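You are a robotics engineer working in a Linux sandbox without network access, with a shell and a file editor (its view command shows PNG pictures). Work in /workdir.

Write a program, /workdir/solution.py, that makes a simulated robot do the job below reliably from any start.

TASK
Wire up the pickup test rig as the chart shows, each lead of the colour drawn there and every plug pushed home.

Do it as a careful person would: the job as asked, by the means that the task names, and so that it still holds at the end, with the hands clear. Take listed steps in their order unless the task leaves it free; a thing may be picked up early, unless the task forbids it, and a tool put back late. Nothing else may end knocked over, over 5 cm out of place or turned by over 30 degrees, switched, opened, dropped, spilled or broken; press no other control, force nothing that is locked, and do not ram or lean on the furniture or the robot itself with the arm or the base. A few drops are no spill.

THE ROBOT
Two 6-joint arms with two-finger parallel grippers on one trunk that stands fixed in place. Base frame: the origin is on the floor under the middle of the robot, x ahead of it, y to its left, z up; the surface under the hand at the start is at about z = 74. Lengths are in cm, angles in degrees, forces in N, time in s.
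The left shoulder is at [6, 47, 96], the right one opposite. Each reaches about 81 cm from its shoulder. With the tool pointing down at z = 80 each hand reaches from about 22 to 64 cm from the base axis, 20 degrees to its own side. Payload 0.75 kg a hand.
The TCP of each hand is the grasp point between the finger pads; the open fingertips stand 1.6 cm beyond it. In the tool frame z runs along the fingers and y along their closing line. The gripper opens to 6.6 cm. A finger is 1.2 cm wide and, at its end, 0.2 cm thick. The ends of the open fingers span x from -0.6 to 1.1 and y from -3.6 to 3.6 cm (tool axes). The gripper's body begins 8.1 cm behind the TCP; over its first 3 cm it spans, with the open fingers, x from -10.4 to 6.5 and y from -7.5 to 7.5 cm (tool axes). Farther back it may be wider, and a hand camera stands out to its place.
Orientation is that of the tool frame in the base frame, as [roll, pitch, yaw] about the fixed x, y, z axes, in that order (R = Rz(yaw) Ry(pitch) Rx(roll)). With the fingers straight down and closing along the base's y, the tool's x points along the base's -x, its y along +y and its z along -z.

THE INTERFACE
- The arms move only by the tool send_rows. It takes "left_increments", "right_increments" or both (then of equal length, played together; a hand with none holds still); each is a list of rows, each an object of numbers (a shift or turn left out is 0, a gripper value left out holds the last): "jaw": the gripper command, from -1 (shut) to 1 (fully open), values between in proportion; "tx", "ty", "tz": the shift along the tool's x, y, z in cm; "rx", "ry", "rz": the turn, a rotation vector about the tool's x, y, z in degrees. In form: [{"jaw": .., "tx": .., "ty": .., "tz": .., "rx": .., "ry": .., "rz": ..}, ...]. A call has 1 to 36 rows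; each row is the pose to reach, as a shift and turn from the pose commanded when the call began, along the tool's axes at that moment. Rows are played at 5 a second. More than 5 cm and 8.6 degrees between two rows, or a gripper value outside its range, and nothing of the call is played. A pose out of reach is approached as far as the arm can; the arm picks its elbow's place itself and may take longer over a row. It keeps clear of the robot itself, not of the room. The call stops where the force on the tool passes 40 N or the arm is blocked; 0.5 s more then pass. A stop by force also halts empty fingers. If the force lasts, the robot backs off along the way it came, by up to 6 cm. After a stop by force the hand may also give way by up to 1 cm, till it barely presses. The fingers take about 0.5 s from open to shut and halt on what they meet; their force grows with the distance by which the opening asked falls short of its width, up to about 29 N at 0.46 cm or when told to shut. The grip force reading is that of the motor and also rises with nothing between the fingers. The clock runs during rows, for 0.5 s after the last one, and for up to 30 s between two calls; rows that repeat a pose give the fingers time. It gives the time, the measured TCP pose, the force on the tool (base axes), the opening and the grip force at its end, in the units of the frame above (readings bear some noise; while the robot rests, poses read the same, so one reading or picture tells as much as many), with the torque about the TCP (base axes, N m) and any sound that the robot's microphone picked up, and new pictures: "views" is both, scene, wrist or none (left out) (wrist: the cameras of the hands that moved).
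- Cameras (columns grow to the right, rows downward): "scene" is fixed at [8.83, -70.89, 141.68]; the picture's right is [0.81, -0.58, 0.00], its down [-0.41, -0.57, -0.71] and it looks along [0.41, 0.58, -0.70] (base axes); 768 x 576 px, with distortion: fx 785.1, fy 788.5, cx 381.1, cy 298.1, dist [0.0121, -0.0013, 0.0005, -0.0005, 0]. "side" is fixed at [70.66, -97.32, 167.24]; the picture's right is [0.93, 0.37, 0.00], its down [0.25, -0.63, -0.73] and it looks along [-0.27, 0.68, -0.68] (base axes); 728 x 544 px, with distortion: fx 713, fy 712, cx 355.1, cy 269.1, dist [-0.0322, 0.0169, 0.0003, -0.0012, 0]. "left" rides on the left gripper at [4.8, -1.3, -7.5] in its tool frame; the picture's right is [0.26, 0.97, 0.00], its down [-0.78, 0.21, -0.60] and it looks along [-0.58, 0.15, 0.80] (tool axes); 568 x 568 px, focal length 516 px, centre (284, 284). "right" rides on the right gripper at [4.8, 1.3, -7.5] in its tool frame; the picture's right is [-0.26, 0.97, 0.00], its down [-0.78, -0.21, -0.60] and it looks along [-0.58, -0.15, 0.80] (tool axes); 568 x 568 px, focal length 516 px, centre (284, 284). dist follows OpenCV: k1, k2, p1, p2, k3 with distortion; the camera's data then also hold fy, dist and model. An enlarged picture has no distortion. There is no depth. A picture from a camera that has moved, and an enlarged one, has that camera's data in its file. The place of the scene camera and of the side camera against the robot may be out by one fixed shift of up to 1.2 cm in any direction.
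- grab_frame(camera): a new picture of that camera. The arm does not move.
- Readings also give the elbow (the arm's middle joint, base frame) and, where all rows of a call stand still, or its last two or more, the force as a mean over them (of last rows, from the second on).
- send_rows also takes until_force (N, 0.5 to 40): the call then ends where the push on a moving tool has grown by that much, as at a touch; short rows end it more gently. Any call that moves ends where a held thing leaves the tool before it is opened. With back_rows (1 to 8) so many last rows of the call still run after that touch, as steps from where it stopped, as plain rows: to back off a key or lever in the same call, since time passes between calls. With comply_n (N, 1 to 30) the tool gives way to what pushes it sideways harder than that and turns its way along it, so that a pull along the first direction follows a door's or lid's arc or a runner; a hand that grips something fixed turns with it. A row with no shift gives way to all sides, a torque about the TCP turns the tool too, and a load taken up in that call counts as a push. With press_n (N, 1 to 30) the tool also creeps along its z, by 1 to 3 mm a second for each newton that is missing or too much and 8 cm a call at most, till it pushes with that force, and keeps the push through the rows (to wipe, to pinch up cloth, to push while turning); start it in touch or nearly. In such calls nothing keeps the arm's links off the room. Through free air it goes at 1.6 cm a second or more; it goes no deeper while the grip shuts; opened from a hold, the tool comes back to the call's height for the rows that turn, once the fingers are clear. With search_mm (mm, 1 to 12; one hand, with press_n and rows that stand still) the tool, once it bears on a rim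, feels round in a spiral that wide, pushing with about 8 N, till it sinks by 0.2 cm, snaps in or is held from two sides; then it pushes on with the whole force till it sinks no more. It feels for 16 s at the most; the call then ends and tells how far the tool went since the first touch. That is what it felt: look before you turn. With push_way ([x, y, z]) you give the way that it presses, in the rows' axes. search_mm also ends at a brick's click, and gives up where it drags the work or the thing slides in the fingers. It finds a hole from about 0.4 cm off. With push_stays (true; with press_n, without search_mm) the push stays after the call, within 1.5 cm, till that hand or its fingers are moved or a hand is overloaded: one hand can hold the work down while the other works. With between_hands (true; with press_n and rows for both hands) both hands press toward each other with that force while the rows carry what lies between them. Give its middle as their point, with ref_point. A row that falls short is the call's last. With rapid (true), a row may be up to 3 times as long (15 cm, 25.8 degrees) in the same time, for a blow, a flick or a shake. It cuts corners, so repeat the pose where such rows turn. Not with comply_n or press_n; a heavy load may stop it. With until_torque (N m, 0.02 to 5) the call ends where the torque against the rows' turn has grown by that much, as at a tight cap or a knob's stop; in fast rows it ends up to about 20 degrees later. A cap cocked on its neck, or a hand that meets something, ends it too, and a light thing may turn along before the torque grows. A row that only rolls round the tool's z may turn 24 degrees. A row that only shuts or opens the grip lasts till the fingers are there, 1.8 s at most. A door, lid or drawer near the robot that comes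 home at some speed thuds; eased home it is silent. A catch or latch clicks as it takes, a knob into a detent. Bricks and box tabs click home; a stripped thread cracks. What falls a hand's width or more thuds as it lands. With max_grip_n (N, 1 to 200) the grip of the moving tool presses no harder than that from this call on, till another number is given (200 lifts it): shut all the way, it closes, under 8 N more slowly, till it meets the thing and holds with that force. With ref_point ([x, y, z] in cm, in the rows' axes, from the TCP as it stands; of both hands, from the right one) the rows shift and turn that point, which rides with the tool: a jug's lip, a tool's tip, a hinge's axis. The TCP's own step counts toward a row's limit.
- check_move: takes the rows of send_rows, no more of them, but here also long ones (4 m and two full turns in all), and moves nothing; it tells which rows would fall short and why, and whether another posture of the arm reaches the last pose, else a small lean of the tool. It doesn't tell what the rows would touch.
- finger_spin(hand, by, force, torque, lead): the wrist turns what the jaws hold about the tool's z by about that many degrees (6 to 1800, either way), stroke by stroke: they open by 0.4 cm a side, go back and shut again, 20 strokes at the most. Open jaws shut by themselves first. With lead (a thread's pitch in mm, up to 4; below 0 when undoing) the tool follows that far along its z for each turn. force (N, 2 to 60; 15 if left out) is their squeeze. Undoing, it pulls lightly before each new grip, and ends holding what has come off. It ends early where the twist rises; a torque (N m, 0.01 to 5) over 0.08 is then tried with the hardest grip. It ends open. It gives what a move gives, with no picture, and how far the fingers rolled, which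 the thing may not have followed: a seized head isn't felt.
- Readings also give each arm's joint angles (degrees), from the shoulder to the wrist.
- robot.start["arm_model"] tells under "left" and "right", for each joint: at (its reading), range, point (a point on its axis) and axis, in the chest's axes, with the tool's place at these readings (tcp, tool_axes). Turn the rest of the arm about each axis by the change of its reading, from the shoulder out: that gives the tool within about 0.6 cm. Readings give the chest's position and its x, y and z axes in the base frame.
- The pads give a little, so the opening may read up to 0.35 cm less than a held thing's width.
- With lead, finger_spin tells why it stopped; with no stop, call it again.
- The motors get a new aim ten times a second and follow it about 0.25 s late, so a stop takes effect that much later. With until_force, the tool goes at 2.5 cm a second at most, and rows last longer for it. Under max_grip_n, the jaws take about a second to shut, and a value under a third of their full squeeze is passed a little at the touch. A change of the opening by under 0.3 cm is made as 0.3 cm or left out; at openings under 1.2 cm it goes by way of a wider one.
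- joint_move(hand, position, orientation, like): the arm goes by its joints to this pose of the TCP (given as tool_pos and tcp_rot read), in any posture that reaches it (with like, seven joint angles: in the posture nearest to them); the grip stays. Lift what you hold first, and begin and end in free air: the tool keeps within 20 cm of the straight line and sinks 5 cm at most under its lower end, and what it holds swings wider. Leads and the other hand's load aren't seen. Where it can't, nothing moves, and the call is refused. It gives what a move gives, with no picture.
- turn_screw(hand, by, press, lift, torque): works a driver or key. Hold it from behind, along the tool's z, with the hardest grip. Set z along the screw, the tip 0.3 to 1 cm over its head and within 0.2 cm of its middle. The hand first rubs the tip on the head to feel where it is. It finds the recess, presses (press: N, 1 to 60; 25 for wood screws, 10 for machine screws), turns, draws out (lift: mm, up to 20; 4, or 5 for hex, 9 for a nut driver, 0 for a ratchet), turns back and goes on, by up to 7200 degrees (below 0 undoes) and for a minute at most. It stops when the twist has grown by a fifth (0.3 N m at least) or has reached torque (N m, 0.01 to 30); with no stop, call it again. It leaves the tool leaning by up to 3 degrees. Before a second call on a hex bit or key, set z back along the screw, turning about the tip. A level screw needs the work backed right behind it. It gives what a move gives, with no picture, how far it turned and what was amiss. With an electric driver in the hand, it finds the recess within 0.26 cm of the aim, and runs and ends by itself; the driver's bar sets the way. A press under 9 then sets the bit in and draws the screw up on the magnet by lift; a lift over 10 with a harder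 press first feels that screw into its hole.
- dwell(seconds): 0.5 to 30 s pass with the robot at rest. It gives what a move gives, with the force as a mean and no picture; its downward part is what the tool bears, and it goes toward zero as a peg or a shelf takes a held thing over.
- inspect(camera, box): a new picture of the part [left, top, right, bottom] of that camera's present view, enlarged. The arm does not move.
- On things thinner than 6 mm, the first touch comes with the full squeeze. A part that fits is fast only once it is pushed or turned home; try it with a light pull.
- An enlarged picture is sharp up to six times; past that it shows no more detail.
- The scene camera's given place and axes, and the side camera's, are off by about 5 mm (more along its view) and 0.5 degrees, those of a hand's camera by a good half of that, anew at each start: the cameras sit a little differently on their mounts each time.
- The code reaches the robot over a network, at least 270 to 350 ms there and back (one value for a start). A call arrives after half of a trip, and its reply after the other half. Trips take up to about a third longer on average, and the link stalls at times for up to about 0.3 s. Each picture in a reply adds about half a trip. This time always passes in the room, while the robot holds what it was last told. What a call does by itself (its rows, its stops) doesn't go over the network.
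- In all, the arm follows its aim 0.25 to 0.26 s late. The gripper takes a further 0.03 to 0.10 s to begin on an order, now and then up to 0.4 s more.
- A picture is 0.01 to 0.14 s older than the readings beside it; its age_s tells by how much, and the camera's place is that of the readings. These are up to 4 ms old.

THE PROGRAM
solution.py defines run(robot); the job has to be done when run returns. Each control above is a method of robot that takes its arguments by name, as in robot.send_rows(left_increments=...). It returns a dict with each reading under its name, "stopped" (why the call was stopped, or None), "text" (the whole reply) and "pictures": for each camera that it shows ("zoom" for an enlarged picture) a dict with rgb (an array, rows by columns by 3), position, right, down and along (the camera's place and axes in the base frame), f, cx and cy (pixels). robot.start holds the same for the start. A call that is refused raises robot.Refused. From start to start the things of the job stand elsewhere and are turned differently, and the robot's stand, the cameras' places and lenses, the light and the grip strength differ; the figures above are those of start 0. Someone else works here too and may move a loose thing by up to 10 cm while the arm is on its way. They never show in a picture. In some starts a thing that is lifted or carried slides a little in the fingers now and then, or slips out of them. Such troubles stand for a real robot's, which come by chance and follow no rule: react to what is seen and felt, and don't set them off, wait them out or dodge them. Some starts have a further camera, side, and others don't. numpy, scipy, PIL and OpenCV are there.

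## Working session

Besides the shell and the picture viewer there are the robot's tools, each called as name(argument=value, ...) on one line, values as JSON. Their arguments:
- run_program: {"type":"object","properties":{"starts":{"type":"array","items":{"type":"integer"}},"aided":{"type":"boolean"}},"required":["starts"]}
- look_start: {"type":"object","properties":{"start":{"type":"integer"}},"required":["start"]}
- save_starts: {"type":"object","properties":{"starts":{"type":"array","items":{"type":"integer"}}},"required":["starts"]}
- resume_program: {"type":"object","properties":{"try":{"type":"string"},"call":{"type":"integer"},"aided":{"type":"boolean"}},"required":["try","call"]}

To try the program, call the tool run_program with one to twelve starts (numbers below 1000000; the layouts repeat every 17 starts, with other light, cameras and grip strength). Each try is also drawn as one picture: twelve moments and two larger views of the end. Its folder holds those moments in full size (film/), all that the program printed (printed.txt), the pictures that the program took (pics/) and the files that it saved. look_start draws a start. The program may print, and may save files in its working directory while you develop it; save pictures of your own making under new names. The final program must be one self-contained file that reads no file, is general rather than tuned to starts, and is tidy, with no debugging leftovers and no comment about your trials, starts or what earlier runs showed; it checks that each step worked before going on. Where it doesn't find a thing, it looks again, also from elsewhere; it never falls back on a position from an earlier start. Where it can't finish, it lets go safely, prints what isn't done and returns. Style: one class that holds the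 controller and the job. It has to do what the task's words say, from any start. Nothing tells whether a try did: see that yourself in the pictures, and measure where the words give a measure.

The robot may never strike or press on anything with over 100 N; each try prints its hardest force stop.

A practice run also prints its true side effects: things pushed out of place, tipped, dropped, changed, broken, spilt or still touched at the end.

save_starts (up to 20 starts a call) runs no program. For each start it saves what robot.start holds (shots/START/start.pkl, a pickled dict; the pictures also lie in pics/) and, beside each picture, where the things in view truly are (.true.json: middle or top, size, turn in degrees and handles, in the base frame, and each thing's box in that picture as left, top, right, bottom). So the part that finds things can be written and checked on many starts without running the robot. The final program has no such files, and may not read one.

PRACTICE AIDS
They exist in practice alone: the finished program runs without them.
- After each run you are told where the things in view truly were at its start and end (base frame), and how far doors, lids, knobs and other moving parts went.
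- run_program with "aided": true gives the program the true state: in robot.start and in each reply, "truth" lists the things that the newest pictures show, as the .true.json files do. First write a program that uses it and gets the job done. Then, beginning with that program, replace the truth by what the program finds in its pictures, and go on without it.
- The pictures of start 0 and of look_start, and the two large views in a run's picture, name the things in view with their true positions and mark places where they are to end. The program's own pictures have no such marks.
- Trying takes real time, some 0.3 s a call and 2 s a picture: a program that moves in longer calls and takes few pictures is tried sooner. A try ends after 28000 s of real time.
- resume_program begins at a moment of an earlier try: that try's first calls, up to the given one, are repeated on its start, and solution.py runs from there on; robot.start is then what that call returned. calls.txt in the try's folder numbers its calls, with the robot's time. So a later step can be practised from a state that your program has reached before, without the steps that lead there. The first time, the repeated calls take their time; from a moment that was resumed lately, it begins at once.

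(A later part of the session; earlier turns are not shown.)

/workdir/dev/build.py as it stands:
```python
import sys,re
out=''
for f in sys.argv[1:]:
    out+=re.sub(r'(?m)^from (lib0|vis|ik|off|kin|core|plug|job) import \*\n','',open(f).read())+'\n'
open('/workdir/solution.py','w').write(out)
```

```bash
cd /workdir/src; cat a_base.py; cat d_dev.py; cat x_full.py; cat build.py; cat ed.py
```

```text
"""Wires up the pickup test rig with two arms.

For each lead one hand picks up a plug, and the other pinches the cord near the second plug, so that this hangs
ready. The first hand puts its plug in, takes the hanging one and puts that in too. The hand cameras find the things
and check the steps; a hole is found by sight and touch, and a plug is home when it has snapped in.
Lengths are in cm, angles in degrees, forces in N.
"""
import re
from contextlib import suppress
from functools import partial
from itertools import product
from types import SimpleNamespace

import cv2
import numpy as np
from scipy.ndimage import maximum_filter
from scipy.optimize import least_squares
from scipy.spatial.transform import Rotation

# The chart: colour, the two sockets, and the hand on whose side they lie. Far sockets come first.
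CHART = [('yellow', 'middle pickup', 'selector middle', 'left'),
         ('blue', 'neck pickup', 'selector neck', 'left'),
         ('green', 'bridge pickup', 'selector bridge', 'right'),
         ('black', 'tone out', 'amp in', 'left'),
         ('black', 'tone in', 'volume out', 'right'),
         ('black', 'selector out', 'volume in', 'right'),
         ('red', 'battery', 'amp power', 'left')]
PIN = {'yellow': 1.4, 'blue': 1.4, 'green': 1.4, 'black': 1.4, 'red': 1.0}
BODY = 1.3  # half the length of a plug's body

# The rig, from its middle. A box is its x, y, half length, half width and top.
TABLE, TOP = 74.0, 78.2
SOCKETS = {'neck pickup': (10.6, 11), 'middle pickup': (10.6, 0), 'bridge pickup': (10.6, -11),
           'selector neck': (0, 3.6), 'selector middle': (0, -1.2), 'selector bridge': (0, -6),
           'selector out': (0, -12), 'battery': (0, 12.5), 'amp power': (-10.8, 13.4), 'amp in': (-10.8, 8.6),
           'tone out': (-10.8, 2.4), 'tone in': (-10.8, -2.4), 'volume out': (-10.8, -8.6), 'volume in': (-10.8, -13.4)}
BOXES = [(0, 0, 16.5, 17.5, 75.2), (0, -4.4, 3.5, 10.9, TOP), (0, 12.5, 3.5, 3.1, TOP)] + [
    (x, y, length, width, top) for y in (-11, 0, 11)
    for x, length, width, top in ((-10.5, 3.6, 4.7, TOP), (10.8, 3.7, 4.7, TOP), (13.5, .9, 3.6, TOP + 1))]

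# The arms. Joint vectors leave out the third reading, which never moves.
SIDE = {'left': 1, 'right': -1}
OTHER = {'left': 'right', 'right': 'left'}
SHOULDER = {'left': np.array([6, 47, 96.]), 'right': np.array([6, -47, 96.])}
FACING = {'left': -70, 'right': 70}  # the azimuth in which a hand points when it works with the other one
SENSE = {'left': np.array([-1, 1, 1, -1, 1, -1]), 'right': np.ones(6)}
UPPER_ARM, FOREARM, HAND_LENGTH = np.array([5.955, 0, 30]), 30.0, 19.975
LOWEST, HIGHEST = np.array([-171, -100, 6, -171, -101, -171]), np.array([171, 67.5, 174, 171, 122, 171])
NEUTRAL = np.array([0, 0, 0, 0, 60, 0])
STIFFNESS = np.array([1.8, 5.3, 4.6, 1, 1, .5])  # N m for each degree between command and joint
FRICTION = np.array([.1, .68, .42, .2, .22, .25])  # degrees that a moving joint trails its command
SAG = np.array([0, -.14, -.11, -.8, -.3, 0])  # degrees of command for each N m of weight
DOWNWARD = np.array([1, 1, -1, 0, 0, 0])  # the way that the big joints slide in a stroke
LIKELY_ERRORS = np.array([.5, .25, .25, 3, 3, 3,  # of the joints' readings
                          .25, .25, .25, .3, .3, .3,  # of the camera's mount: turn and shift
                          .3, .3, .7, 3, 3, 1])  # of the arm's stand against the rig
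STEEP = (-25, -15, -5, 5, 15)  # tilts of the tool at which its camera looks down

# Pushes on a plug: the force, and by how much the hand rocks back and rolls aside. A plug goes home only when it
# stands straight, and the load tends to tip it forward.
FIRST_PUSHES = ((6, 3, 0), (9, 5, 1), (9, 9, 1), (9, 0, 0), (11, 5, -1))
HOME_PUSHES = ((11, 5, 1), (13, 8, 1), (13, 3, 1), (14, 11, 1), (14, 6, 3), (15, 0, 0), (15, 6, -1.5), (16, 14, 1),
               (17, 9, 1), (18, 4, 1), (20, 7, 0), (22, 2, 1))
PULLS = (3, 6, 9, 12, 15, 18, 20, 22, 24, 26, 28, 30, 30)

# Places in the tool frame. A plug is held at TILT to the fingers, its pin on the camera's side; a cord at CORD_TILT.
TILT, CORD_TILT, OPEN = 50, 70, 6.6
GRASP, TABLE_GRASP = np.array([.05, 0, 1]), np.array([.15, 0, 1.25])
PINCH, CORNER = np.array([.2, 0, .4]), np.array([.75, 0, 1.55])
FINGER = ((1.65, -.3, .88, .3), (-1.5, -1, 1.55, 1.3), (-5, -1.6, 2.4, 3.5))  # z, span of x, thickness
HAND = np.array([p for x0, x1, y, z0, z1 in ((-3, 3, 7.6, -11.1, -8.1), (-10.4, 6.5, 2.3, -12, -8.1),
                                             (-1.5, 2, 4.2, -8.1, -4.5), (-3.5, 3.5, 3.5, -20, -12))
                 for p in product(np.linspace(x0, x1, 8), np.linspace(-y, y, 7), (z0, z1))])
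UP, ACROSS, LEVEL = np.array([0, 0, 1.]), np.array([0, 1., 0]), np.array([1, 1, 0.])


# ---------------------------------------------------------------- geometry

def length(v):
    return np.linalg.norm(v, axis=-1)


def unit(v):
    return np.asarray(v, float) / length(v)[..., None]


def turn(degrees):
    """The rotation matrix of a rotation vector."""
    return cv2.Rodrigues(np.radians(np.asarray(degrees, float)))[0]


def pose(R=np.eye(3), p=(0, 0, 0)):
    T = np.eye(4)
    T[:3, :3], T[:3, 3] = R, p
    return T


def inverse(T):
    return pose(T[:3, :3].T, -T[:3, :3].T @ T[:3, 3])


def moved(T, points):
    return np.asarray(points) @ T[:3, :3].T + T[:3, 3]


def twist(A, B):
    """The shift and the turn that lead from pose A to pose B."""
    return np.r_[B[:3, 3] - A[:3, 3], Rotation.from_matrix(B[:3, :3] @ A[:3, :3].T).as_rotvec(degrees=True)]


def heading(azimuth):
    return turn(UP * azimuth)[:, 0]


def azimuth_of(d):
    return np.degrees(np.arctan2(d[1], d[0]))


def tilt_of(axis):
    return np.degrees(np.arctan2(axis[0], axis[2]))


def lean(azimuth, tilt):
    """The tool points toward the azimuth, by tilt from straight down; above 0 the camera is underneath."""
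    return turn(UP * azimuth) @ turn(ACROSS * -tilt) @ np.diag([-1., 1, -1])


def grasp_frame(axis, closing, tilt=TILT):
    """The tool's orientation that has a thing's axis at this tilt to the fingers and closes across it."""
    closing = unit(closing - axis * (closing @ axis))
    return np.c_[np.cross(closing, axis), closing, axis] @ turn(ACROSS * -tilt)


def taking(axis, azimuth, slant):
    """The tool's orientation toward the azimuth in which it takes a hanging plug, rolled by at least this slant."""
    across = heading(azimuth + 90)
    aside = axis @ across
    return grasp_frame(unit(axis + across * np.copysign(max(np.radians(slant) - abs(aside), 0), aside)), across)


def upright(axis, azimuth):
    """The tool's orientation toward the azimuth that has this axis of the tool frame point straight down."""
    across = unit(np.cross(UP, axis))
    return lean(azimuth, 90) @ np.array([axis, across, np.cross(axis, across)])


def slant_of(axis):
    return np.degrees(np.arccos(-axis[2]))


def square_to(axis):
    """Two directions at right angles to each other and to the axis."""
    return np.linalg.svd(axis[None])[2][1:]


def grid(centre, half, step):
    spans = [c + np.arange(-(h // step), h // step + 1) * step for c, h in zip(centre, half)]
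    return np.stack(np.meshgrid(*spans), -1).reshape(-1, 3)


def between(points, at, places):
    """Linear interpolation between the rows of points, which stand at these places."""
    return np.array([np.interp(at, places, column) for column in np.transpose(points)]).T


def inward(first, second):
    """Whether the second socket lies nearer to the robot than the first."""
    return SOCKETS[second][0] < SOCKETS[first][0]


def finger_points(width):
    """Points on the surface of both fingers at this opening."""
    slices = between(FINGER, np.linspace(0, 2, 7), range(3))
    return np.array([(x, side * (width / 2 + y), z) for side in (-1, 1) for z, x0, x1, thick in slices
                     for x in (x0, x1) for y in (-.04, thick)])


# ---------------------------------------------------------------- the arm's model

def links(hand, q):
    """The joints' axes, a point on each, and the tool's pose."""
    frames = [np.eye(3)]
    for angle, axis in zip(q * SENSE[hand], (UP, ACROSS, ACROSS, UP, ACROSS, UP)):
        frames.append(frames[-1] @ turn(axis * angle))
    axes = np.array([R[:, k] for R, k in zip(frames, (2, 1, 1, 2, 1, 2))]) * SENSE[hand][:, None]
    elbow = SHOULDER[hand] + frames[2] @ UPPER_ARM
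    wrist = elbow + frames[3][:, 2] * FOREARM
    return axes, np.repeat([SHOULDER[hand], elbow, wrist], 2, 0), pose(frames[6], wrist + frames[6][:, 2] * HAND_LENGTH)


def forward(hand, q):
    return links(hand, q)[2]


def postures(hand, T):
    """Both postures of the wrist that give this pose, and how far the wrist is from the shoulder."""
    w = T[:3, 3] - HAND_LENGTH * T[:3, 2] - SHOULDER[hand]
    upper, crook = length(UPPER_ARM), np.arctan2(UPPER_ARM[0], UPPER_ARM[2])
    bend = np.arccos(np.clip((w @ w - upper ** 2 - FOREARM ** 2) / (2 * upper * FOREARM), -1, 1))
    rise = np.arctan2(length(w[:2]), w[2]) - np.arctan2(FOREARM * np.sin(bend), upper + FOREARM * np.cos(bend))
    arm = np.degrees([np.arctan2(w[1], w[0]), rise - crook, bend + crook])
    W = (turn(UP * arm[0]) @ turn(ACROSS * (arm[1] + arm[2]))).T @ T[:3, :3]
    wrist = np.degrees([np.arctan2(W[1, 2], W[0, 2]), np.arccos(np.clip(W[2, 2], -1, 1)),
                        np.arctan2(W[2, 1], -W[2, 0])])
    flipped = (wrist * [1, -1, 1] + [0, 180, 0]) % 360 - 180
    return [np.r_[arm, end] * SENSE[hand] for end in (wrist, flipped)], length(w)


def jacobian(hand, q, point=(0, 0, 0)):
    """The shift of a point of the tool, and the tool's turn, for a degree of each joint."""
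    axes, pivots, T = links(hand, q)
    return np.r_[np.radians(np.cross(axes, moved(T, point) - pivots)).T, axes.T]


def sag(hand, q):
    """What the command has to add to a posture for the arm's own weight."""
    axes, pivots, T = links(hand, q)
    shoulder, elbow, wrist = pivots[::2]
    masses = [(.8, shoulder + .7 * (elbow - shoulder), 1), (.35, elbow + .35 * (wrist - elbow), 2),
              (.42, elbow + .83 * (wrist - elbow), 3), (.75, moved(T, [-.7, 0, -.53 * HAND_LENGTH]), 5)]
    torque = sum((np.cross(place - pivots, -UP * 9.81 * kg) * axes).sum(1) * (np.arange(6) <= last)
                 for kg, place, last in masses)
    return SAG * torque / 100


def strain(hand, q, point, force):
    """What the command has to add to a posture for this point of the tool to push with this force."""
    return np.degrees(jacobian(hand, q, point)[:3].T @ force) / 100 / STIFFNESS


def platform_gap(hand, q):
    """How far the hand stays from the robot's own platform."""
    x, _, z = moved(forward(hand, q), HAND).T
    return np.maximum(x - 17.2, z - 83.5).min()


def offset(x):
    return pose(turn(x[:3]), x[3:])


def stand(errors):
    """The small motion that takes an arm's own frame into that of the rig."""
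    middle = pose(p=(45, 0, TOP))
    return middle @ offset(errors[12:]) @ inverse(middle)


def true_camera(hand, view, errors):
    return stand(errors) @ forward(hand, view.q + errors[:6]) @ view.mount @ offset(errors[6:12])


def row(hand, start, q):
    """The row that leads from one joint command to another."""
    step = twist(pose(), inverse(forward(hand, start)) @ forward(hand, q))
    return dict(zip(('tx', 'ty', 'tz', 'rx', 'ry', 'rz'), step.tolist()))


def rows_needed(hand, path, pace):
    """The share of a row that each step of a path takes, at this many cm to a row."""
    poses = [forward(hand, q) for q in path]
    steps = np.array([twist(A, B) for A, B in zip(poses, poses[1:])])
    return np.max([length(steps[:, :3]) / pace, length(steps[:, 3:]) / 7.5, abs(np.diff(path, axis=0)).max(1) / 12], 0)


def paced(paths, pace):
    """The hands' paths, which run in step, cut into rows that begin and end gently."""
    paths = {hand: between(path, np.linspace(0, 1, 61), np.linspace(0, 1, len(path))) for hand, path in paths.items()}
    marks = np.r_[0, np.cumsum(np.max([rows_needed(hand, path, pace) for hand, path in paths.items()], 0) + 1e-6)]
    cuts = np.linspace(0, marks[-1], int(marks[-1]) + 2)[1:]
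    if len(cuts) > 2:
        cuts = np.r_[cuts[0] / 2, cuts[:-1], (cuts[-2] + 2 * cuts[-1]) / 3, cuts[-1]]
    return {hand: between(path, cuts, marks) for hand, path in paths.items()}


# ---- development only
import pickle, os, re, time, copy
np.set_printoptions(precision=2, suppress=True, linewidth=200)
def say(*a):
    t=re.sub(r'np\.(?:float|int)\d+\(([^)]*)\)',r'\1',' '.join(map(str,a))); t=re.sub(r'array\((\[[^]]*\])\)',r'\1',t); t=re.sub(r'(\.\d\d)\d+',r'\1',t); t=re.sub(r'(?<=\S) +',' ',t).replace('[ ','[').replace(' ,',',')
    with open('say.txt','a') as f: print(t,file=f)
class Dev(Wiring):
    STATE=('arms','rig','holes','home','lead','lanes')
    SHOTS=True
    def __init__(s,robot):
        s.log=[('start',{},s.strip(robot.start))]; s.calls=0; s.nview=0; s.nshot=0; s.fixed={}; s.old=None; s.truth=robot.start.get('truth')
        s.loc=lambda e:e
        for h in SIDE:
            if h not in robot.start.setdefault('pictures',{}): robot.start['pictures'][h]=robot.grab_frame(camera=h)['pictures'][h]; s.calls+=1
        Wiring.__init__(s,robot)
    def strip(s,o):
        o=dict(o); o['pictures']={c:{k:v for k,v in p.items() if k!='rgb'} for c,p in o.get('pictures',{}).items()}; return o
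    def call(s,name,**k):
        try: o=Wiring.call(s,name,**k)
        except s.robot.Refused as e: s.calls+=1; raise
        s.calls+=1; s.log.append((name,k,s.strip(o)))
        if o.get('truth'): s.truth=o['truth']
        if 'time' in o:
            odd=[l[:110] for l in o['text'].split('\n') if 'reach' in l or not l.startswith(('left','right','time','chest','stops so','truth'))]
            if odd and name!='joint_move': say('   TEXT',odd)
        return o
    def keep(s,v,hand):
        s.nview+=1; v.n=s.nview; v.hand=hand; os.makedirs('views',exist_ok=True)
        pickle.dump(dict(v.__dict__,rgb=None,call=s.calls,truth=s.truth),open(f'views/{v.n:03d}.pkl','wb')); cv2.imwrite(f'views/{v.n:03d}.png',v.rgb[:,:,::-1])
    def dump(s):
        d={k:getattr(s,k) for k in s.STATE}; d['arms']={h:SimpleNamespace(**dict(a.__dict__,sightings=[],mounts=a.mounts[:1]+a.mounts[-30:])) for h,a in s.arms.items()}; d['calls']=s.calls
        os.makedirs('states',exist_ok=True); pickle.dump(d,open(f'states/{s.calls:04d}.pkl','wb'))
    def restore(s,f):
        d=pickle.load(open(f,'rb')); s.calls+=d.pop('calls'); s.__dict__.update(d); s.read(s.robot.start); s.old=s.lead; s.prepare=lambda:None
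    def resumed(s):
        if s.old is not None and s.old.sockets==s.lead.sockets: s.lead=s.old; s.old=None
    def save(s): pickle.dump(s.log,open('log.pkl','wb'))
    def shot(s,p=None,half=26,cam='side'):
        if not s.SHOTS: return
        p=np.r_[s.rig,86] if p is None else p
        if cam not in s.fixed:
            try: s.fixed[cam]=make_view(s.call('grab_frame',camera=cam)['pictures'][cam])
            except s.robot.Refused: s.fixed[cam]=None
        if s.fixed[cam] is None: return s.shot(p,half,'scene')
        v=s.fixed[cam]; uv=project(v,p); r=half*v.f[0]/length(p-v.T[:3,3]); H,W=v.rgb.shape[:2]; r=min(r,H/2-1)
        uv=np.clip(uv,r,[W-r,H-r]); im=s.call('inspect',camera=cam,box=[int(x) for x in (*(uv-r),*(uv+r))])['pictures']['zoom']['rgb']
        s.nshot+=1; os.makedirs('shots',exist_ok=True); cv2.imwrite(f'shots/{s.nshot:03d}.png',cv2.resize(im[:,:,::-1],(640,640),interpolation=cv2.INTER_AREA)); say('  shot',s.nshot)
    MOST=4; fails=0
    def regroup(s):
        s.fails+=1
        if s.fails>s.MOST: raise KeyboardInterrupt
        Wiring.regroup(s)
    def work(s):
        try: Wiring.work(s)
        except KeyboardInterrupt: say('CAPPED')
def run(robot):
    s=Dev(robot)
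    try: s.work(); say('home',len(s.home),s.reading['time'])
    finally: s.save()
import sys,re
src=''.join(open('/workdir/src/'+f).read() for f in ('a_base.py','b_vision.py','c_class.py'))
if sys.argv[1]=='final': src=re.sub(r'(?m)^.*#dev\n','',src)
else: src+=open('/workdir/src/d_dev.py').read()+open('/workdir/src/'+sys.argv[1]).read()
open(sys.argv[2] if len(sys.argv)>2 else '/workdir/solution.py','w').write(src)
class Ed:
    def __init__(s,f): s.f='/workdir/src/'+f; s.s=open(s.f).read()
    def rep(s,a,b):
        assert s.s.count(a)==1,(s.s.count(a),a)
        s.s=s.s.replace(a,b); open(s.f,'w').write(s.s)
    def span(s,a,b,new):
        i=s.s.index(a); j=s.s.index(b,i); s.s=s.s[:i]+new+s.s[j:]; open(s.f,'w').write(s.s)
A,B,C=Ed('a_base.py'),Ed('b_vision.py'),Ed('c_class.py')
```

```bash
cd /workdir/src; sed -n 420,720p c_class.py
```

```text
        self.bear(hand, self.place(hand, self.arms[hand].q, aim - UP * .3, TABLE_GRASP), TABLE_GRASP, -3 * UP)
        self.shut(hand, 'plug', plug)
        self.ease(hand)
        say('  closed', self.arms[hand].width, 'opening', width, 'at', self.at(hand, TABLE_GRASP) - aim, 'tilt', tilt_of(self.arms[hand].plug.axis))  #dev
        self.shift(hand, UP * max(TOP + 9 - aim[2], 3), pace=2.5)
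        self.check(hand)

    def bends_wrongly(self, plug, plugs):
        """A cord keeps the bend that it lay in. Tells whether, with this plug in the first socket, the cord would bend
        away from the place where the worker is to take the second plug."""
        wrong_side = np.cross(plug.axis, UP) * SIDE[self.lead.worker] * (1 if inward(*self.lead.sockets) else -1)
        return any(length(plug.middle + wrong_side * 4 - other.middle) < 2.5 and other.score > plug.score - .1
                   for other in plugs)

    def options(self, plugs):
        """The ways to pick the lead up, with their costs. Plugs that lie alone and have not been tried are best."""
        for plug, hand in product(plugs, SIDE):
            crowd = sum(2 * max(0, 2.6 - length(plug.middle - other.middle)) for other in plugs if other is not plug)
            tries = sum(length(plug.middle - p) < 1.2 for p in self.lead.tried)
            twisted = hand == self.lead.worker and self.bends_wrongly(plug, plugs)
            cost = self.hold_for(hand, plug)[0] + crowd + 4 * tries + 3 * twisted - 15 * plug.score
            if cost < np.inf:
                yield SimpleNamespace(cost=cost, tries=tries, hand=hand, plug=plug)

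    def fetch(self):
        """Looks for the lead, first where it is likeliest to be, and picks it up."""
        lead, options = self.lead, []
        searches = [partial(self.search_table, hand, out) for hand in (lead.side, OTHER[lead.side]) for out in (27, 38)]
        searches.insert(0 if lead.carried else 2, self.search_rig)
        for search in searches:
            plugs = search()
            say('  found', [(p.middle, p.axis, round(p.score, 2)) for p in plugs])  #dev
            options += self.options(plugs)
            if any(not option.tries and option.plug.score > .56 for option in options):
                break
        if not options:
            raise RuntimeError('no loose plug is within reach')
        best = min(options, key=lambda option: option.cost)
        say('  option', round(best.cost, 1), best.plug.middle, best.hand)  #dev
        lead.tried.append(best.plug.middle)
        if len(lead.tried) == 1:
            self.lanes[best.hand] = best.plug.middle[0]
        self.make_way(best.hand, best.plug.middle)
        self.pick(best.hand, best.plug)

    # ------------------------------------------------------------ from hand to hand

    def plugs_in_air(self, hand, aim, spread, ceiling):
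        """Looks from two sides for plugs that hang within about spread of the aim."""
        views = []
        for azimuth in (-42 * SIDE[hand], -78 * SIDE[hand]):
            R = lean(azimuth, TILT)
            p = self.within_reach(hand, R, aim - heading(azimuth) * (4 + 1.35 * spread))
            views.append(self.look(hand, self.goto(hand, R, p, width=OPEN, hold=3, views='wrist')))
        points = grid(aim, (spread + 1, spread + 1, spread), .3)
        axes = [-UP] + [axis for axis in ALL_AXES if 20 < slant_of(axis) < 100]
        points = points[(points[:, 2] > TOP + 3) & (points[:, 2] < ceiling)]
        plugs = find_plugs(views, self.lead.colour, points, axes, .45)
        for plug in plugs:
            plug.views = views
        say('  hanging', [v.n for v in views], [(p.middle - aim, p.axis, round(p.score, 2)) for p in plugs])  #dev
        return plugs

    def hanging_plug(self, hand, guess, spread, ceiling):
        """Finds the plug that hangs near the guess, in ever wider searches. A wide one is followed by a closer look,
        by which time a swinging lead has come to rest."""
        for more in (0, 3, 6):
            plugs = self.plugs_in_air(hand, guess + UP * more, spread + more, ceiling)
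            if plugs and spread + more > 3:
                plugs = self.plugs_in_air(hand, plugs[0].middle, 3, ceiling)
            if plugs:
                return plugs[0]
        raise RuntimeError('no plug hangs there')

    def carrying(self, hand):
        """The orientation in which a hand carries its end of the lead."""
        arm = self.arms[hand]
        return lean(FACING[hand], min(tilt_of(arm.plug.axis), 95) if arm.grasp == 'plug' else CORD_TILT)

    def aloft(self, hand):
        """Where a hand holds its plug so that the other one hangs free above the rig."""
        return np.array([self.rig[0] - 7, 5 * SIDE[hand], 121 if self.arms[hand].grasp == 'plug' else 113])

    def dangle(self, hand):
        """A hand lifts the lead by one end till it hangs free. Gives the plug that the other hand sees at the lower
        end."""
        arm, top = self.arms[hand], self.aloft(hand)
        p = self.at(hand, arm.plug.middle)
        via = [(*p[:2], max(p[2], 100)), (min(p[0], self.rig[0] + 6), p[1], max(p[2], top[2] - 4))]
        self.lead.carried = True
        self.goto(hand, self.carrying(hand), top, arm.plug.middle, via)
        self.check(hand)
        return self.hanging_plug(OTHER[hand], np.array([top[0] + 4, 3.5 * SIDE[hand], 100]), 6, top[2] - 4)

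    def side_for(self, hand, p, point, axis, frame):
        """The azimuth to come from to p, with the orientation that frame gives for it. A plug that hangs aslant is
        to point to one side."""
        azimuths = FACING[hand] + np.arange(-50, 91, 10) * SIDE[hand]
        for azimuth in sorted(azimuths, key=lambda a: max(abs(axis @ heading(a)), .2) + abs(a - FACING[hand]) / 300):
            if all(self.solve(hand, frame(azimuth), p - heading(azimuth) * back, point) is not None for back in (0, 7)):
                return azimuth
        return FACING[hand]

    def hand_cord(self):
        """The worker lifts the lead by one end, and the helper pinches the cord above the other plug, where it runs
        steeply upward."""
        helper, plug = self.lead.helper, self.dangle(self.lead.worker)
        cord = follow_cord(plug.views, self.lead.colour, plug)[2:]
        p = cord[1 + np.minimum(np.diff(cord[:, 2]), 1).argmax()]
        azimuth = self.side_for(helper, p, PINCH, plug.axis, partial(lean, tilt=CORD_TILT))
        R = lean(azimuth, CORD_TILT)
        say('  pinch', p, 'kink', ramp(slant_of(plug.axis), 15, 45), 'azimuth', azimuth, p - plug.middle)  #dev
        self.goto(helper, R, p - heading(azimuth) * 6, PINCH)
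        self.goto(helper, R, p, PINCH, pace=2)
        self.settle(helper, p, PINCH, .3)
        self.shut(helper, 'cord', plug)
        back = -heading(FACING[helper])
        self.goto(helper, self.carrying(helper), p + back * 7 + UP * 8, PINCH, [p + back * 6], hold=2)
        self.check(helper)

    def take(self, plug, azimuth, slant=0):
        """The worker takes a hanging plug, with the hand rolled aside by at least this slant. The opening tells how it
        went: the fingers fell short, went too deep, or met the body's corners and have to come from another side."""
        hand = self.lead.worker
        arm, aim = self.arms[hand], plug.middle - plug.axis * .2
        ways = azimuth - np.array([30, 20, 10]) * SIDE[hand]
        way = first = next((a for a in ways if self.solve(hand, taking(plug.axis, a, slant), aim) is not None), azimuth)
        for _ in range(4):
            R = taking(plug.axis, way, slant)
            self.grip(hand, 3.6)
            self.goto(hand, R, aim - heading(way) * 3.5)
            self.goto(hand, R, aim, pace=1.5)
            self.settle(hand, aim, GRASP, .15, 3)
            self.shut(hand, 'plug', plug)
            say('  take', int((way - azimuth) * SIDE[hand]), arm.width, self.look(hand).n)  #dev
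            if arm.width < 1.05:
                deeper = heading(way) * (.8 if arm.width < .4 else max(4 * (arm.width - 1.12), -1))
                aim, plug.middle = aim + deeper, plug.middle + deeper
            elif arm.width > 1.185 and way == first:
                way = first + 50 * SIDE[hand]
            else:
                break
        self.check(hand)

    def take_first(self):
        """The helper lifts the lead by one end, and the worker takes the plug at the other, rolled so that the top
        of its hand passes the cord. Hanging so long, the plug gives way a little to the fingers."""
        worker, helper = self.lead.worker, self.lead.helper
        self.make_way(helper, np.r_[self.rig[0], 0, TOP])
        plug = self.dangle(helper)
        azimuth = self.side_for(worker, plug.middle, GRASP, plug.axis, partial(taking, plug.axis, slant=18))
        plug.middle = plug.middle + heading(azimuth) * .2
        self.take(plug, azimuth, 18)

    def take_second(self, first, second):
        """The worker takes the plug that hangs right below the helper's fingers, and the helper lets go. This is
        done on that side of the first socket from which the way to the second twists the cord least. The helper
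        points a little toward the first socket, which keeps the cord out of the worker's way."""
        worker, helper, arm = self.lead.worker, self.lead.helper, self.arms[self.lead.helper]
        ahead, swivel = (-7, 0) if inward(first, second) else (8, 40)
        place = self.socket(first) + (ahead, 0, 13)
        azimuths = FACING[helper] - SIDE[helper] * np.arange(swivel, -1, -10)
        for _ in range(2):
            frames = [upright(arm.plug.axis, azimuth) for azimuth in azimuths]
            R = next((R for R in frames if self.solve(helper, R, place, arm.plug.middle) is not None), frames[-1])
            p = self.within_reach(helper, R, place, arm.plug.middle)
            self.goto(helper, R, p, arm.plug.middle)
            self.check(helper)
            plug = self.hanging_plug(worker, p, 3, p[2] + 9)
            if slant_of(plug.axis) < 18:
                break
            tool = self.tool(helper)
            arm.plug = SimpleNamespace(middle=moved(inverse(tool), plug.middle), axis=plug.axis @ tool[:3, :3])
        self.take(plug, FACING[worker])
        self.let_go(helper)

    def let_down(self, giver):
        """One hand lets go of its end of the lead, near where that will hang from the other."""
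        places = {OTHER[giver]: self.aloft(OTHER[giver]) - UP * 3, giver: self.aloft(giver) * LEVEL + UP * 102}
        paths = {}
        with suppress(RuntimeError):
            for hand, p in places.items():
                point = self.arms[hand].plug.middle
                via = [self.at(hand, point) + (0, 4 * SIDE[hand], 5)]
                paths[hand] = self.path(hand, self.carrying(hand), p, point, via)
            self.travel(paths, pace=2.5)
        self.let_go(giver)

    # ------------------------------------------------------------ plugging in

    def approaches(self, hand, name):
        """The azimuths to come from, and how good each is: clear of plugs and the robot, with the wrist bent."""
        socket, scores = self.socket(name), {}
        others = np.reshape([self.socket(other) - socket for other in self.holes if other != name], (-1, 3))
        for azimuth in azimuth_of(socket - SHOULDER[hand]) + np.arange(-60, 61, 5):
            R = lean(azimuth, TILT)
            qs = [self.solve(hand, R, socket + UP * z, near=NEUTRAL, reach=59.6) for z in (BODY, 8)]
            if all(q is not None for q in qs):
                back, aside = -others @ heading(azimuth), abs(others @ heading(azimuth + 90))
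                room = (aside - np.minimum(2.2 + back / 4, 4.4))[abs(back - 7) < 9].min(initial=2)
                free = min(self.clearance(moved(self.tool(hand, qs[0]), HAND)), 1) + min(platform_gap(hand, qs[0]), 2.5)
                bend = min(30, *(abs(q[4]) for q in qs))
                scores[azimuth] = 10 * room + 6 * free + bend / 3 - abs(azimuth - FACING[hand]) / 15
        return scores

    def approach(self, hand, name):
        scores = self.approaches(hand, name)
        if not scores:
            raise RuntimeError(f'the {hand} hand does not reach {name}')
        say('  approach', name, max(scores, key=scores.get), max(scores.values()))  #dev
        return max(scores, key=scores.get)

    def standing(self, hand, socket, azimuth):
        """The tool's orientation in which its plug stands upright in the socket, or as nearly so as the arm reaches."""
        plug = self.arms[hand].plug
        frames = [upright(plug.axis, azimuth) @ turn(ACROSS * -back) for back in range(7)]
        return next((R for R in frames if self.solve(hand, R, socket + UP * BODY, plug.middle, reach=59.6) is not None),
                    frames[0])

    def find_tip(self, hand, socket, azimuth):
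        """Lowers the plug toward the socket and sees how it sits in the fingers. Gives its tip in the tool frame,
        and the last view."""
        arm, colour = self.arms[hand], self.lead.colour
        for _ in range(3):
            before, R = arm.plug, self.standing(hand, socket, azimuth)
            tip = before.middle + before.axis * (BODY + PIN[colour])
            views = [self.look(hand, self.goto(hand, R, socket + UP * z, tip, pace=2.5, hold=2, views='wrist'))
                     for z in (4.8, 3.1, 1.6)]
            self.check(hand)
            plug = held_plug(views[::-1], colour, before)
            say('  in hand', views[-1].n, plug.middle, 'was', before.middle, 'tilt', tilt_of(plug.axis), tilt_of(before.axis), plug.score)  #dev
            if -18 < tilt_of(plug.axis) - TILT < 13:
                arm.plug = SimpleNamespace(middle=plug.middle, axis=unit(plug.axis * [1, 0, 1]))
                if abs(tilt_of(plug.axis) - tilt_of(before.axis)) < 7:
                    return plug.middle + plug.axis * (BODY + PIN[colour]), views[-1]
            self.shift(hand, UP * 9)
        arm.askew = True
        raise RuntimeError('the plug has turned in the fingers')

    def stroke(self, hand, p, tip, wrist, touch=True):
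        """Goes up and comes down on p with the wrist still. The three big joints slide all the way, so that their
        friction is known and the tip lands where it should. Gives where it got to."""
        arm = self.arms[hand]
        q = self.place(hand, np.r_[arm.q[:3], wrist.q], p, tip)
        above = self.place(hand, q, p + UP * 1.2, tip)
        run_up = above - DOWNWARD * [.9, 2.4, 2.2, 0, 0, 0]
        path = [above + (above - q) * .7, run_up, run_up, *np.linspace(run_up, above, 4)[1:],
                *np.linspace(above, q, 4)[1:]]
        if touch:
            path += list(np.linspace(q, self.place(hand, q, p - UP * .35, tip) + strain(hand, q, tip, -4 * UP), 5)[1:])
        path = path + np.r_[(sag(hand, q) + arm.bias + DOWNWARD * FRICTION)[:3], wrist.command - wrist.q]
        self.steer(hand, [(arm.command + path[0] + (above - q) * .7) / 2, *path])
        arm.way[:3] = DOWNWARD[:3]
        if not touch:
            arm.bias[:3] += (q - arm.q)[:3].clip(-1, 1)
        return self.at(hand, tip)

    def find_hole(self, hand, socket, tip, azimuth):
        """Sets the tip down beside the hole, sees the way from there, and feels for the hole. Gives it, or None."""
        arm, R = self.arms[hand], self.standing(hand, socket, azimuth)
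        along = unit(R @ (tip - arm.mounts[0][:3, 3]) * LEVEL)
        across = np.cross(UP, along)
        self.loc = loc = lambda e: np.array([e @ along, e @ across, e[2]])  #dev
        aim = socket + across * .9 * SIDE[hand]
        self.goto(hand, R, aim + UP * 1.8, tip, pace=2)
        wrist = SimpleNamespace(q=arm.q[3:], command=arm.command[3:])
        for _ in range(2):
            if length(self.stroke(hand, aim + UP, tip, wrist, False) - aim - UP) < .4:
                break
        for _ in range(3):
            p = self.stroke(hand, aim, tip, wrist)
            if p[2] > aim[2] - .3:
                break
            aim[2] = p[2]
        view = self.look(hand)
        seen_tip = moved(view.tool, tip)
        hole, drift = p + hit(view, hole_pixel(view, socket), seen_tip[2]) - seen_tip, (aim - p) * LEVEL * .7
        say('  ref', view.n, 'stroke err', loc(p - aim), 'hole', loc(hole - socket), 'seen', loc(hit(view, hole_pixel(view, socket), TOP) - socket))  #dev
        if abs(hole[2] - socket[2]) > .8:
            return None
        cells = grid((0, 0, 0), (.8, .5, 0), .04)
        odds = (1 + (cells[:, 0] / .2) ** 2 + (cells[:, 1] / .1) ** 2) ** -2.5
        cells = hole + cells @ [along, across, UP]
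        near = np.exp(-.5 * (length(cells[:, None] - cells) / .12) ** 2)
        for k in range(4):
            aim = cells[(near @ odds).argmax()]
            p = self.stroke(hand, aim + drift, tip, wrist)
            say('  try', loc(aim - hole)[:2], 'got', loc(p - hole))  #dev
            if .07 < hole[2] - p[2] < .22:
                self.press(hand, p, tip, self.tool(hand)[:3, :3], -5 * UP)
            self.check(hand)
            if hole[2] - self.at(hand, tip)[2] >= .22:
                return np.r_[self.at(hand, tip)[:2], hole[2]]
            odds *= 1 - .85 * np.exp(-(length((cells - p) * LEVEL) / .11) ** 4)
            drift = drift + (aim - p) * LEVEL * max(.3, 1 / (k + 2))
        return None

    def press(self, hand, hole, point, R, force, **options):
        """Pushes with this force over the hole, with a slow to and fro that gets the joints past their friction."""
        q = self.solve(hand, R, np.r_[hole[:2], self.at(hand, point)[2]], point, reach=59.98, gap=-2)
        if q is None or abs(q - self.arms[hand].q).max() > 30:
```

```bash
cd /workdir/src; sed -n 720,990p c_class.py
```

```text
        if q is None or abs(q - self.arms[hand].q).max() > 30:
            return None
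        rest = q + sag(hand, q) + self.arms[hand].bias + strain(hand, q, point, force)
        swing = (DOWNWARD * FRICTION + strain(hand, q, point, 4 * R[:, 2])) * -np.sign(force[2])
        reply = self.steer(hand, [rest + swing * k for k in (-.5, -1, -1, -.3, .3, .6, .8, 1)], **options); say('   press', -force[2], 'tilt', tilt_of(-UP @ R), self.loc(self.at(hand, point) - hole), 'F', self.loc(np.array(self.reading[hand + '_contact_force'])), self.arms[hand].width); return reply  #dev
        return self.steer(hand, [rest + swing * k for k in (-.5, -1, -1, -.3, .3, .6, .8, 1)], **options)

    def push(self, hand, hole, tip, R, force, rock, roll, **options):
        """Pushes the plug down, with the hand turned about its tip. A long pin leans less than a short one."""
        rock = min(rock / PIN[self.lead.colour], 66 - slant_of(R[:, 2]))
        R = turn(np.cross(R[:, 1], UP) * roll * SIDE[hand] - R[:, 1] * rock) @ R
        return self.press(hand, hole, tip, R, -force * UP, **options)

    def push_home(self, hand, hole, tip, R):
        """Goes through the pushes till the plug snaps in, or the hand has slid too deep or off the hole."""
        with suppress(RuntimeError):
            for push in HOME_PUSHES:
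                self.push(hand, hole, tip, R, *push)
                if self.snapped:
                    self.push(hand, hole, tip, R, *push)
                off = self.at(hand, tip) - hole
                if self.snapped or -off[2] > PIN[self.lead.colour] + .15 or length(off * LEVEL) > .7:
                    break
        self.ease(hand)

    def draw_out(self, hand, point, R, height):
        """Pulls, harder and harder, till a point of the tool has risen to this height."""
        start = self.at(hand, point)
        for force in PULLS:
            self.press(hand, start, point, R, UP * force)
            if self.at(hand, point)[2] > height:
                self.ease(hand)
                self.shift(hand, UP * 3)
                return self.check(hand)
        self.ease(hand)
        raise RuntimeError('the plug is stuck')

    def push_by_sleeve(self, hand, hole, R):
        """Takes the plug by its sleeve, so that the fingertips bear on the end of its body, and pushes."""
        height, self.arms[hand].grasp = 2 * BODY + .95, None
        for _ in range(3):
            self.grip(hand, 2)
            self.goto(hand, R, hole + UP * (height + .5), CORNER, pace=1.5)
            self.settle(hand, hole + UP * height, CORNER, .1)
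            width = self.grip(hand, 0)
            say('  sleeve', height, width, self.look(hand).n)  #dev
            if .4 < width < .8:
                tip = CORNER - R[2] * (2 * BODY + PIN[self.lead.colour] - .3)
                self.push(hand, hole, tip, R, *FIRST_PUSHES[0])
                return self.push_home(hand, hole, tip, R)
            height += .45 if width > .8 else -.35 if width > .3 else -.55

    def begin(self, hand, hole, tip, R, view):
        """Pushes lightly. Tells whether the pin went into the hole, rather than the plug through the fingers."""
        for push in FIRST_PUSHES:
            after = self.look(hand, self.push(hand, hole, tip, R, *push, views='wrist'))
            shift = 0 if self.snapped else plug_shift(view, after, self.arms[hand].plug)
            say('   shift', shift, self.nview)  #dev
            if shift > 8:
                break
            if self.snapped or hole[2] - self.at(hand, tip)[2] > PIN[self.lead.colour] - .8:
                return True
        return False

    def enter(self, hand, name, azimuth):
        """Gets the pin well into the socket's hole. Gives the plug's tip and the tool's orientation. What the hole
        is off along the camera's line of sight is an error of the tip, which the camera can't tell."""
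        socket = self.socket(name)
        for _ in range(3):
            tip, view = self.find_tip(hand, socket, azimuth)
            hole = self.find_hole(hand, socket, tip, azimuth)
            if hole is None:
                say('  NO ENTRY')  #dev
                self.shift(hand, UP * 3)
                continue
            R, sight = self.tool(hand)[:3, :3], unit(tip - view.mount[:3, 3])
            error = sight * ((hole - socket) @ R @ sight)
            self.holes[name], tip = hole - R @ error, tip - error
            if self.begin(hand, self.holes[name], tip, R, view):
                return tip, R
            say('  SHALLOW')  #dev
            self.draw_out(hand, tip, R, self.holes[name][2] + .2)
            del self.holes[name]
        self.arms[hand].askew = True
        raise RuntimeError(f'the plug does not go into {name}')

    def carry(self, hand, socket, azimuth):
        """A hand takes its plug to above the socket, while the other keeps its end of the lead out of the way."""
        arm, other = self.arms[hand], OTHER[hand]
        helped, R = bool(self.arms[other].grasp), self.standing(hand, socket, azimuth)
        paths = {hand: self.path(hand, R, socket + UP * 7, via=[socket + UP * (24 if helped else 12)])}
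        if helped:
            R = self.carrying(other)
            p = self.within_reach(other, R, socket + heading(-105 * SIDE[hand]) * 9 + UP * 19, PINCH)
            paths[other] = self.path(other, R, p, PINCH, [p + UP * 10])
        arm.askew = helped
        self.travel(paths)
        say('  carried', self.at(hand) - socket - UP * 7, [self.reading[h + '_contact_force'] for h in paths])  #dev
        if length(self.at(hand) - socket - UP * 7) > 2:
            raise RuntimeError('the cord is caught')
        arm.askew = False
        if helped:
            self.check(other)

    def plug_in(self, hand, name):
        """A hand puts its plug into this socket and pushes it home."""
        socket, azimuth = self.socket(name), self.approach(hand, name)
        self.carry(hand, socket, azimuth)
        self.snapped = False
        tip, R = self.enter(hand, name, azimuth)
        self.push_home(hand, self.holes[name], tip, R)
        say('  corner', self.at(hand, CORNER)[2] - self.holes[name][2])  #dev
        R, back = lean(azimuth, TILT), -heading(azimuth)
        for _ in range(2):
            if not self.snapped:
                self.push_by_sleeve(hand, self.holes[name], R)
        if not self.snapped:
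            raise RuntimeError(f'the plug does not snap into {name}')
        self.home.add(name)
        self.arms[hand].grasp = None
        self.grip(hand, 2.2)
        self.shift(hand, UP * 4 + back * 4, pace=2)
        self.goto(hand, R, socket + UP * 13 + back * 10)
        if self.arms[OTHER[hand]].grasp != 'cord':
            self.shift(hand, UP * 15 + back * 2)

    def unplug(self, name):
        """The worker draws the plug out of this socket again, and keeps it."""
        lead, hand, hole = self.lead, self.lead.worker, self.holes[name]
        azimuth, middle = self.approach(hand, name), hole + UP * (BODY if name in self.home else BODY + .5)
        R, back, aim = lean(azimuth, TILT), -heading(azimuth), middle + UP * .15
        if self.solve(hand, R, aim + (UP + back) * 3) is None:
            back = UP
        self.withdraw(hand)
        if all(socket in self.holes for socket in lead.sockets):
            self.withdraw(OTHER[hand])
        self.goto(hand, R, aim + (UP + back) * 3, via=[aim + UP * 26 + back * 3], near=NEUTRAL, turned_at=.6, width=3)
        self.goto(hand, R, aim, pace=1.5)
        self.settle(hand, aim, GRASP, .1)
        self.home.discard(name)
        self.shut(hand, 'plug', SimpleNamespace(middle=middle, axis=-UP))
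        lead.carried = True
        if self.arms[hand].width > .8:
            self.draw_out(hand, GRASP, R, aim[2] + PIN[lead.colour])
        del self.holes[name]
        self.check(hand)

    # ------------------------------------------------------------ the job

    def next_step(self):
        """Does what has to come next, by what the sockets and the hands hold. A helper that holds a plug well puts
        it in itself. A lead whose second plug has got away is taken out again by its first one."""
        lead = self.lead
        worker, helper = self.arms[lead.worker], self.arms[lead.helper]
        taken = [name for name in lead.sockets if name in self.holes]
        free = [name for name in lead.sockets if name not in taken]
        proud = [name for name in taken if name not in self.home]
        say(' step', lead.colour, taken, proud, worker.grasp, helper.grasp, 'call', self.calls, 't', self.reading['time']); self.dump()  #dev
        if proud or (taken and not worker.grasp and not helper.grasp):
            self.unplug((proud or taken)[0])
        elif taken and not worker.grasp and helper.grasp == 'cord':
            self.take_second(*taken, *free)
        elif taken:
            hand = lead.worker if worker.grasp else lead.helper
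            if self.arms[hand].askew:
                self.withdraw(hand)
            else:
                self.plug_in(hand, *free)
        elif not worker.grasp and not helper.grasp:
            self.fetch()
        elif not worker.grasp:
            self.take_first()
        elif not helper.grasp:
            self.hand_cord()
        elif helper.grasp == 'plug' and (helper.askew or not self.approaches(lead.helper, free[1])):
            self.let_down(lead.helper)
        elif worker.askew:
            self.let_down(lead.worker)
        else:
            self.plug_in(lead.worker, free[0])

    def regroup(self):
        """After a step went wrong: finds out what the hands still hold, and gets the empty ones out of the way."""
        for hand, arm in self.arms.items():
            with suppress(RuntimeError, self.robot.Refused):
                self.check(hand)
            if not arm.grasp:
                with suppress(RuntimeError, self.robot.Refused):
                    self.withdraw(hand)

    def lay(self, hand):
        """Lays the lead that hangs from this hand out beside the rig, where one has been taken away."""
        x, y, z = self.lanes.get(hand, self.rig[0]), self.rig[1], self.at(hand)[2]
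        R, far, near = lean(FACING[hand], 30), y + 36 * SIDE[hand], y + 24 * SIDE[hand]
        low = self.within_reach(hand, R, np.array([x, near, TABLE + 3]))
        self.goto(hand, R, low, via=[(x, far, z), (x, far, TABLE + 22)], turned_at=.5)

    def put_down(self):
        """Lets go of the lead close above the table, or above the rig if one end of it is in a socket."""
        lead = self.lead
        loose, lead.carried = not any(name in self.holes for name in lead.sockets), False
        with suppress(RuntimeError, self.robot.Refused):
            if loose and all(arm.grasp for arm in self.arms.values()):
                self.let_down(lead.worker)
        for hand, arm in self.arms.items():
            with suppress(RuntimeError, self.robot.Refused):
                if arm.grasp and loose:
                    self.lay(hand)
                elif arm.grasp:
                    self.shift(hand, UP * (TOP + 8 - self.at(hand)[2]))
            with suppress(RuntimeError, self.robot.Refused):
                self.withdraw(hand)

    def wire(self, colour, first, second, side):
        """Puts in one lead. The worker does the plugging; it is the hand on the lead's side if that reaches."""
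        worker = side if self.approaches(side, first) and self.approaches(side, second) else OTHER[side]
        self.lead = SimpleNamespace(colour=colour, sockets=(first, second), side=side, worker=worker,
                                    helper=OTHER[worker], carried=False, tried=[])
        self.resumed()  #dev
        say('==', self.lead, 't', self.reading['time'])  #dev
        troubles = []
        while not self.home >= {first, second}:
            try:
                self.next_step()
            except (RuntimeError, self.robot.Refused) as trouble:
                print(f'{colour} lead: {trouble}')
                say('FAIL', trouble, 'call', self.calls, [arm.width for arm in self.arms.values()]); self.shot()  #dev
                troubles.append(str(trouble)[:40])
                self.regroup()
                if len(troubles) == 12:
                    return self.put_down()
                if troubles.count(troubles[-1]) % 3 == 0:
                    self.put_down()
        self.shot()  #dev

    def check_rig(self):
        """Looks for sockets that have lost their plug."""
        sightings = dict.fromkeys(self.holes, 0)
        for view in self.views_of_rig():
            spots = empty_sockets(view, self.rig)
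            places = hit(view, spots[spots[:, 2] > 2.5, :2], TOP)
            for name in sightings:
                sightings[name] += (length(places - self.socket(name)) < .5).any()
        say('check', sum(sightings.values()), [name for name in sightings if sightings[name]])  #dev
        self.holes = {name: hole for name, hole in self.holes.items() if sightings[name] < 2}
        self.home &= set(self.holes)

    def work(self):
        try:
            self.prepare()
            for _ in range(2):
                for colour, first, second, side in CHART:
                    if not self.home >= {first, second}:
                        self.wire(colour, first, second, side)
                self.check_rig()
                if self.home == set(SOCKETS):
                    break
        except (RuntimeError, self.robot.Refused) as trouble:
            print(f'stopped: {trouble}')
        for hand in SIDE:
            with suppress(RuntimeError, self.robot.Refused):
                self.withdraw(hand)
        for name in SOCKETS:
            if name not in self.home:
                print(f'not done: {name} has no plug pushed home')


def run(robot):
    Wiring(robot).work()
```

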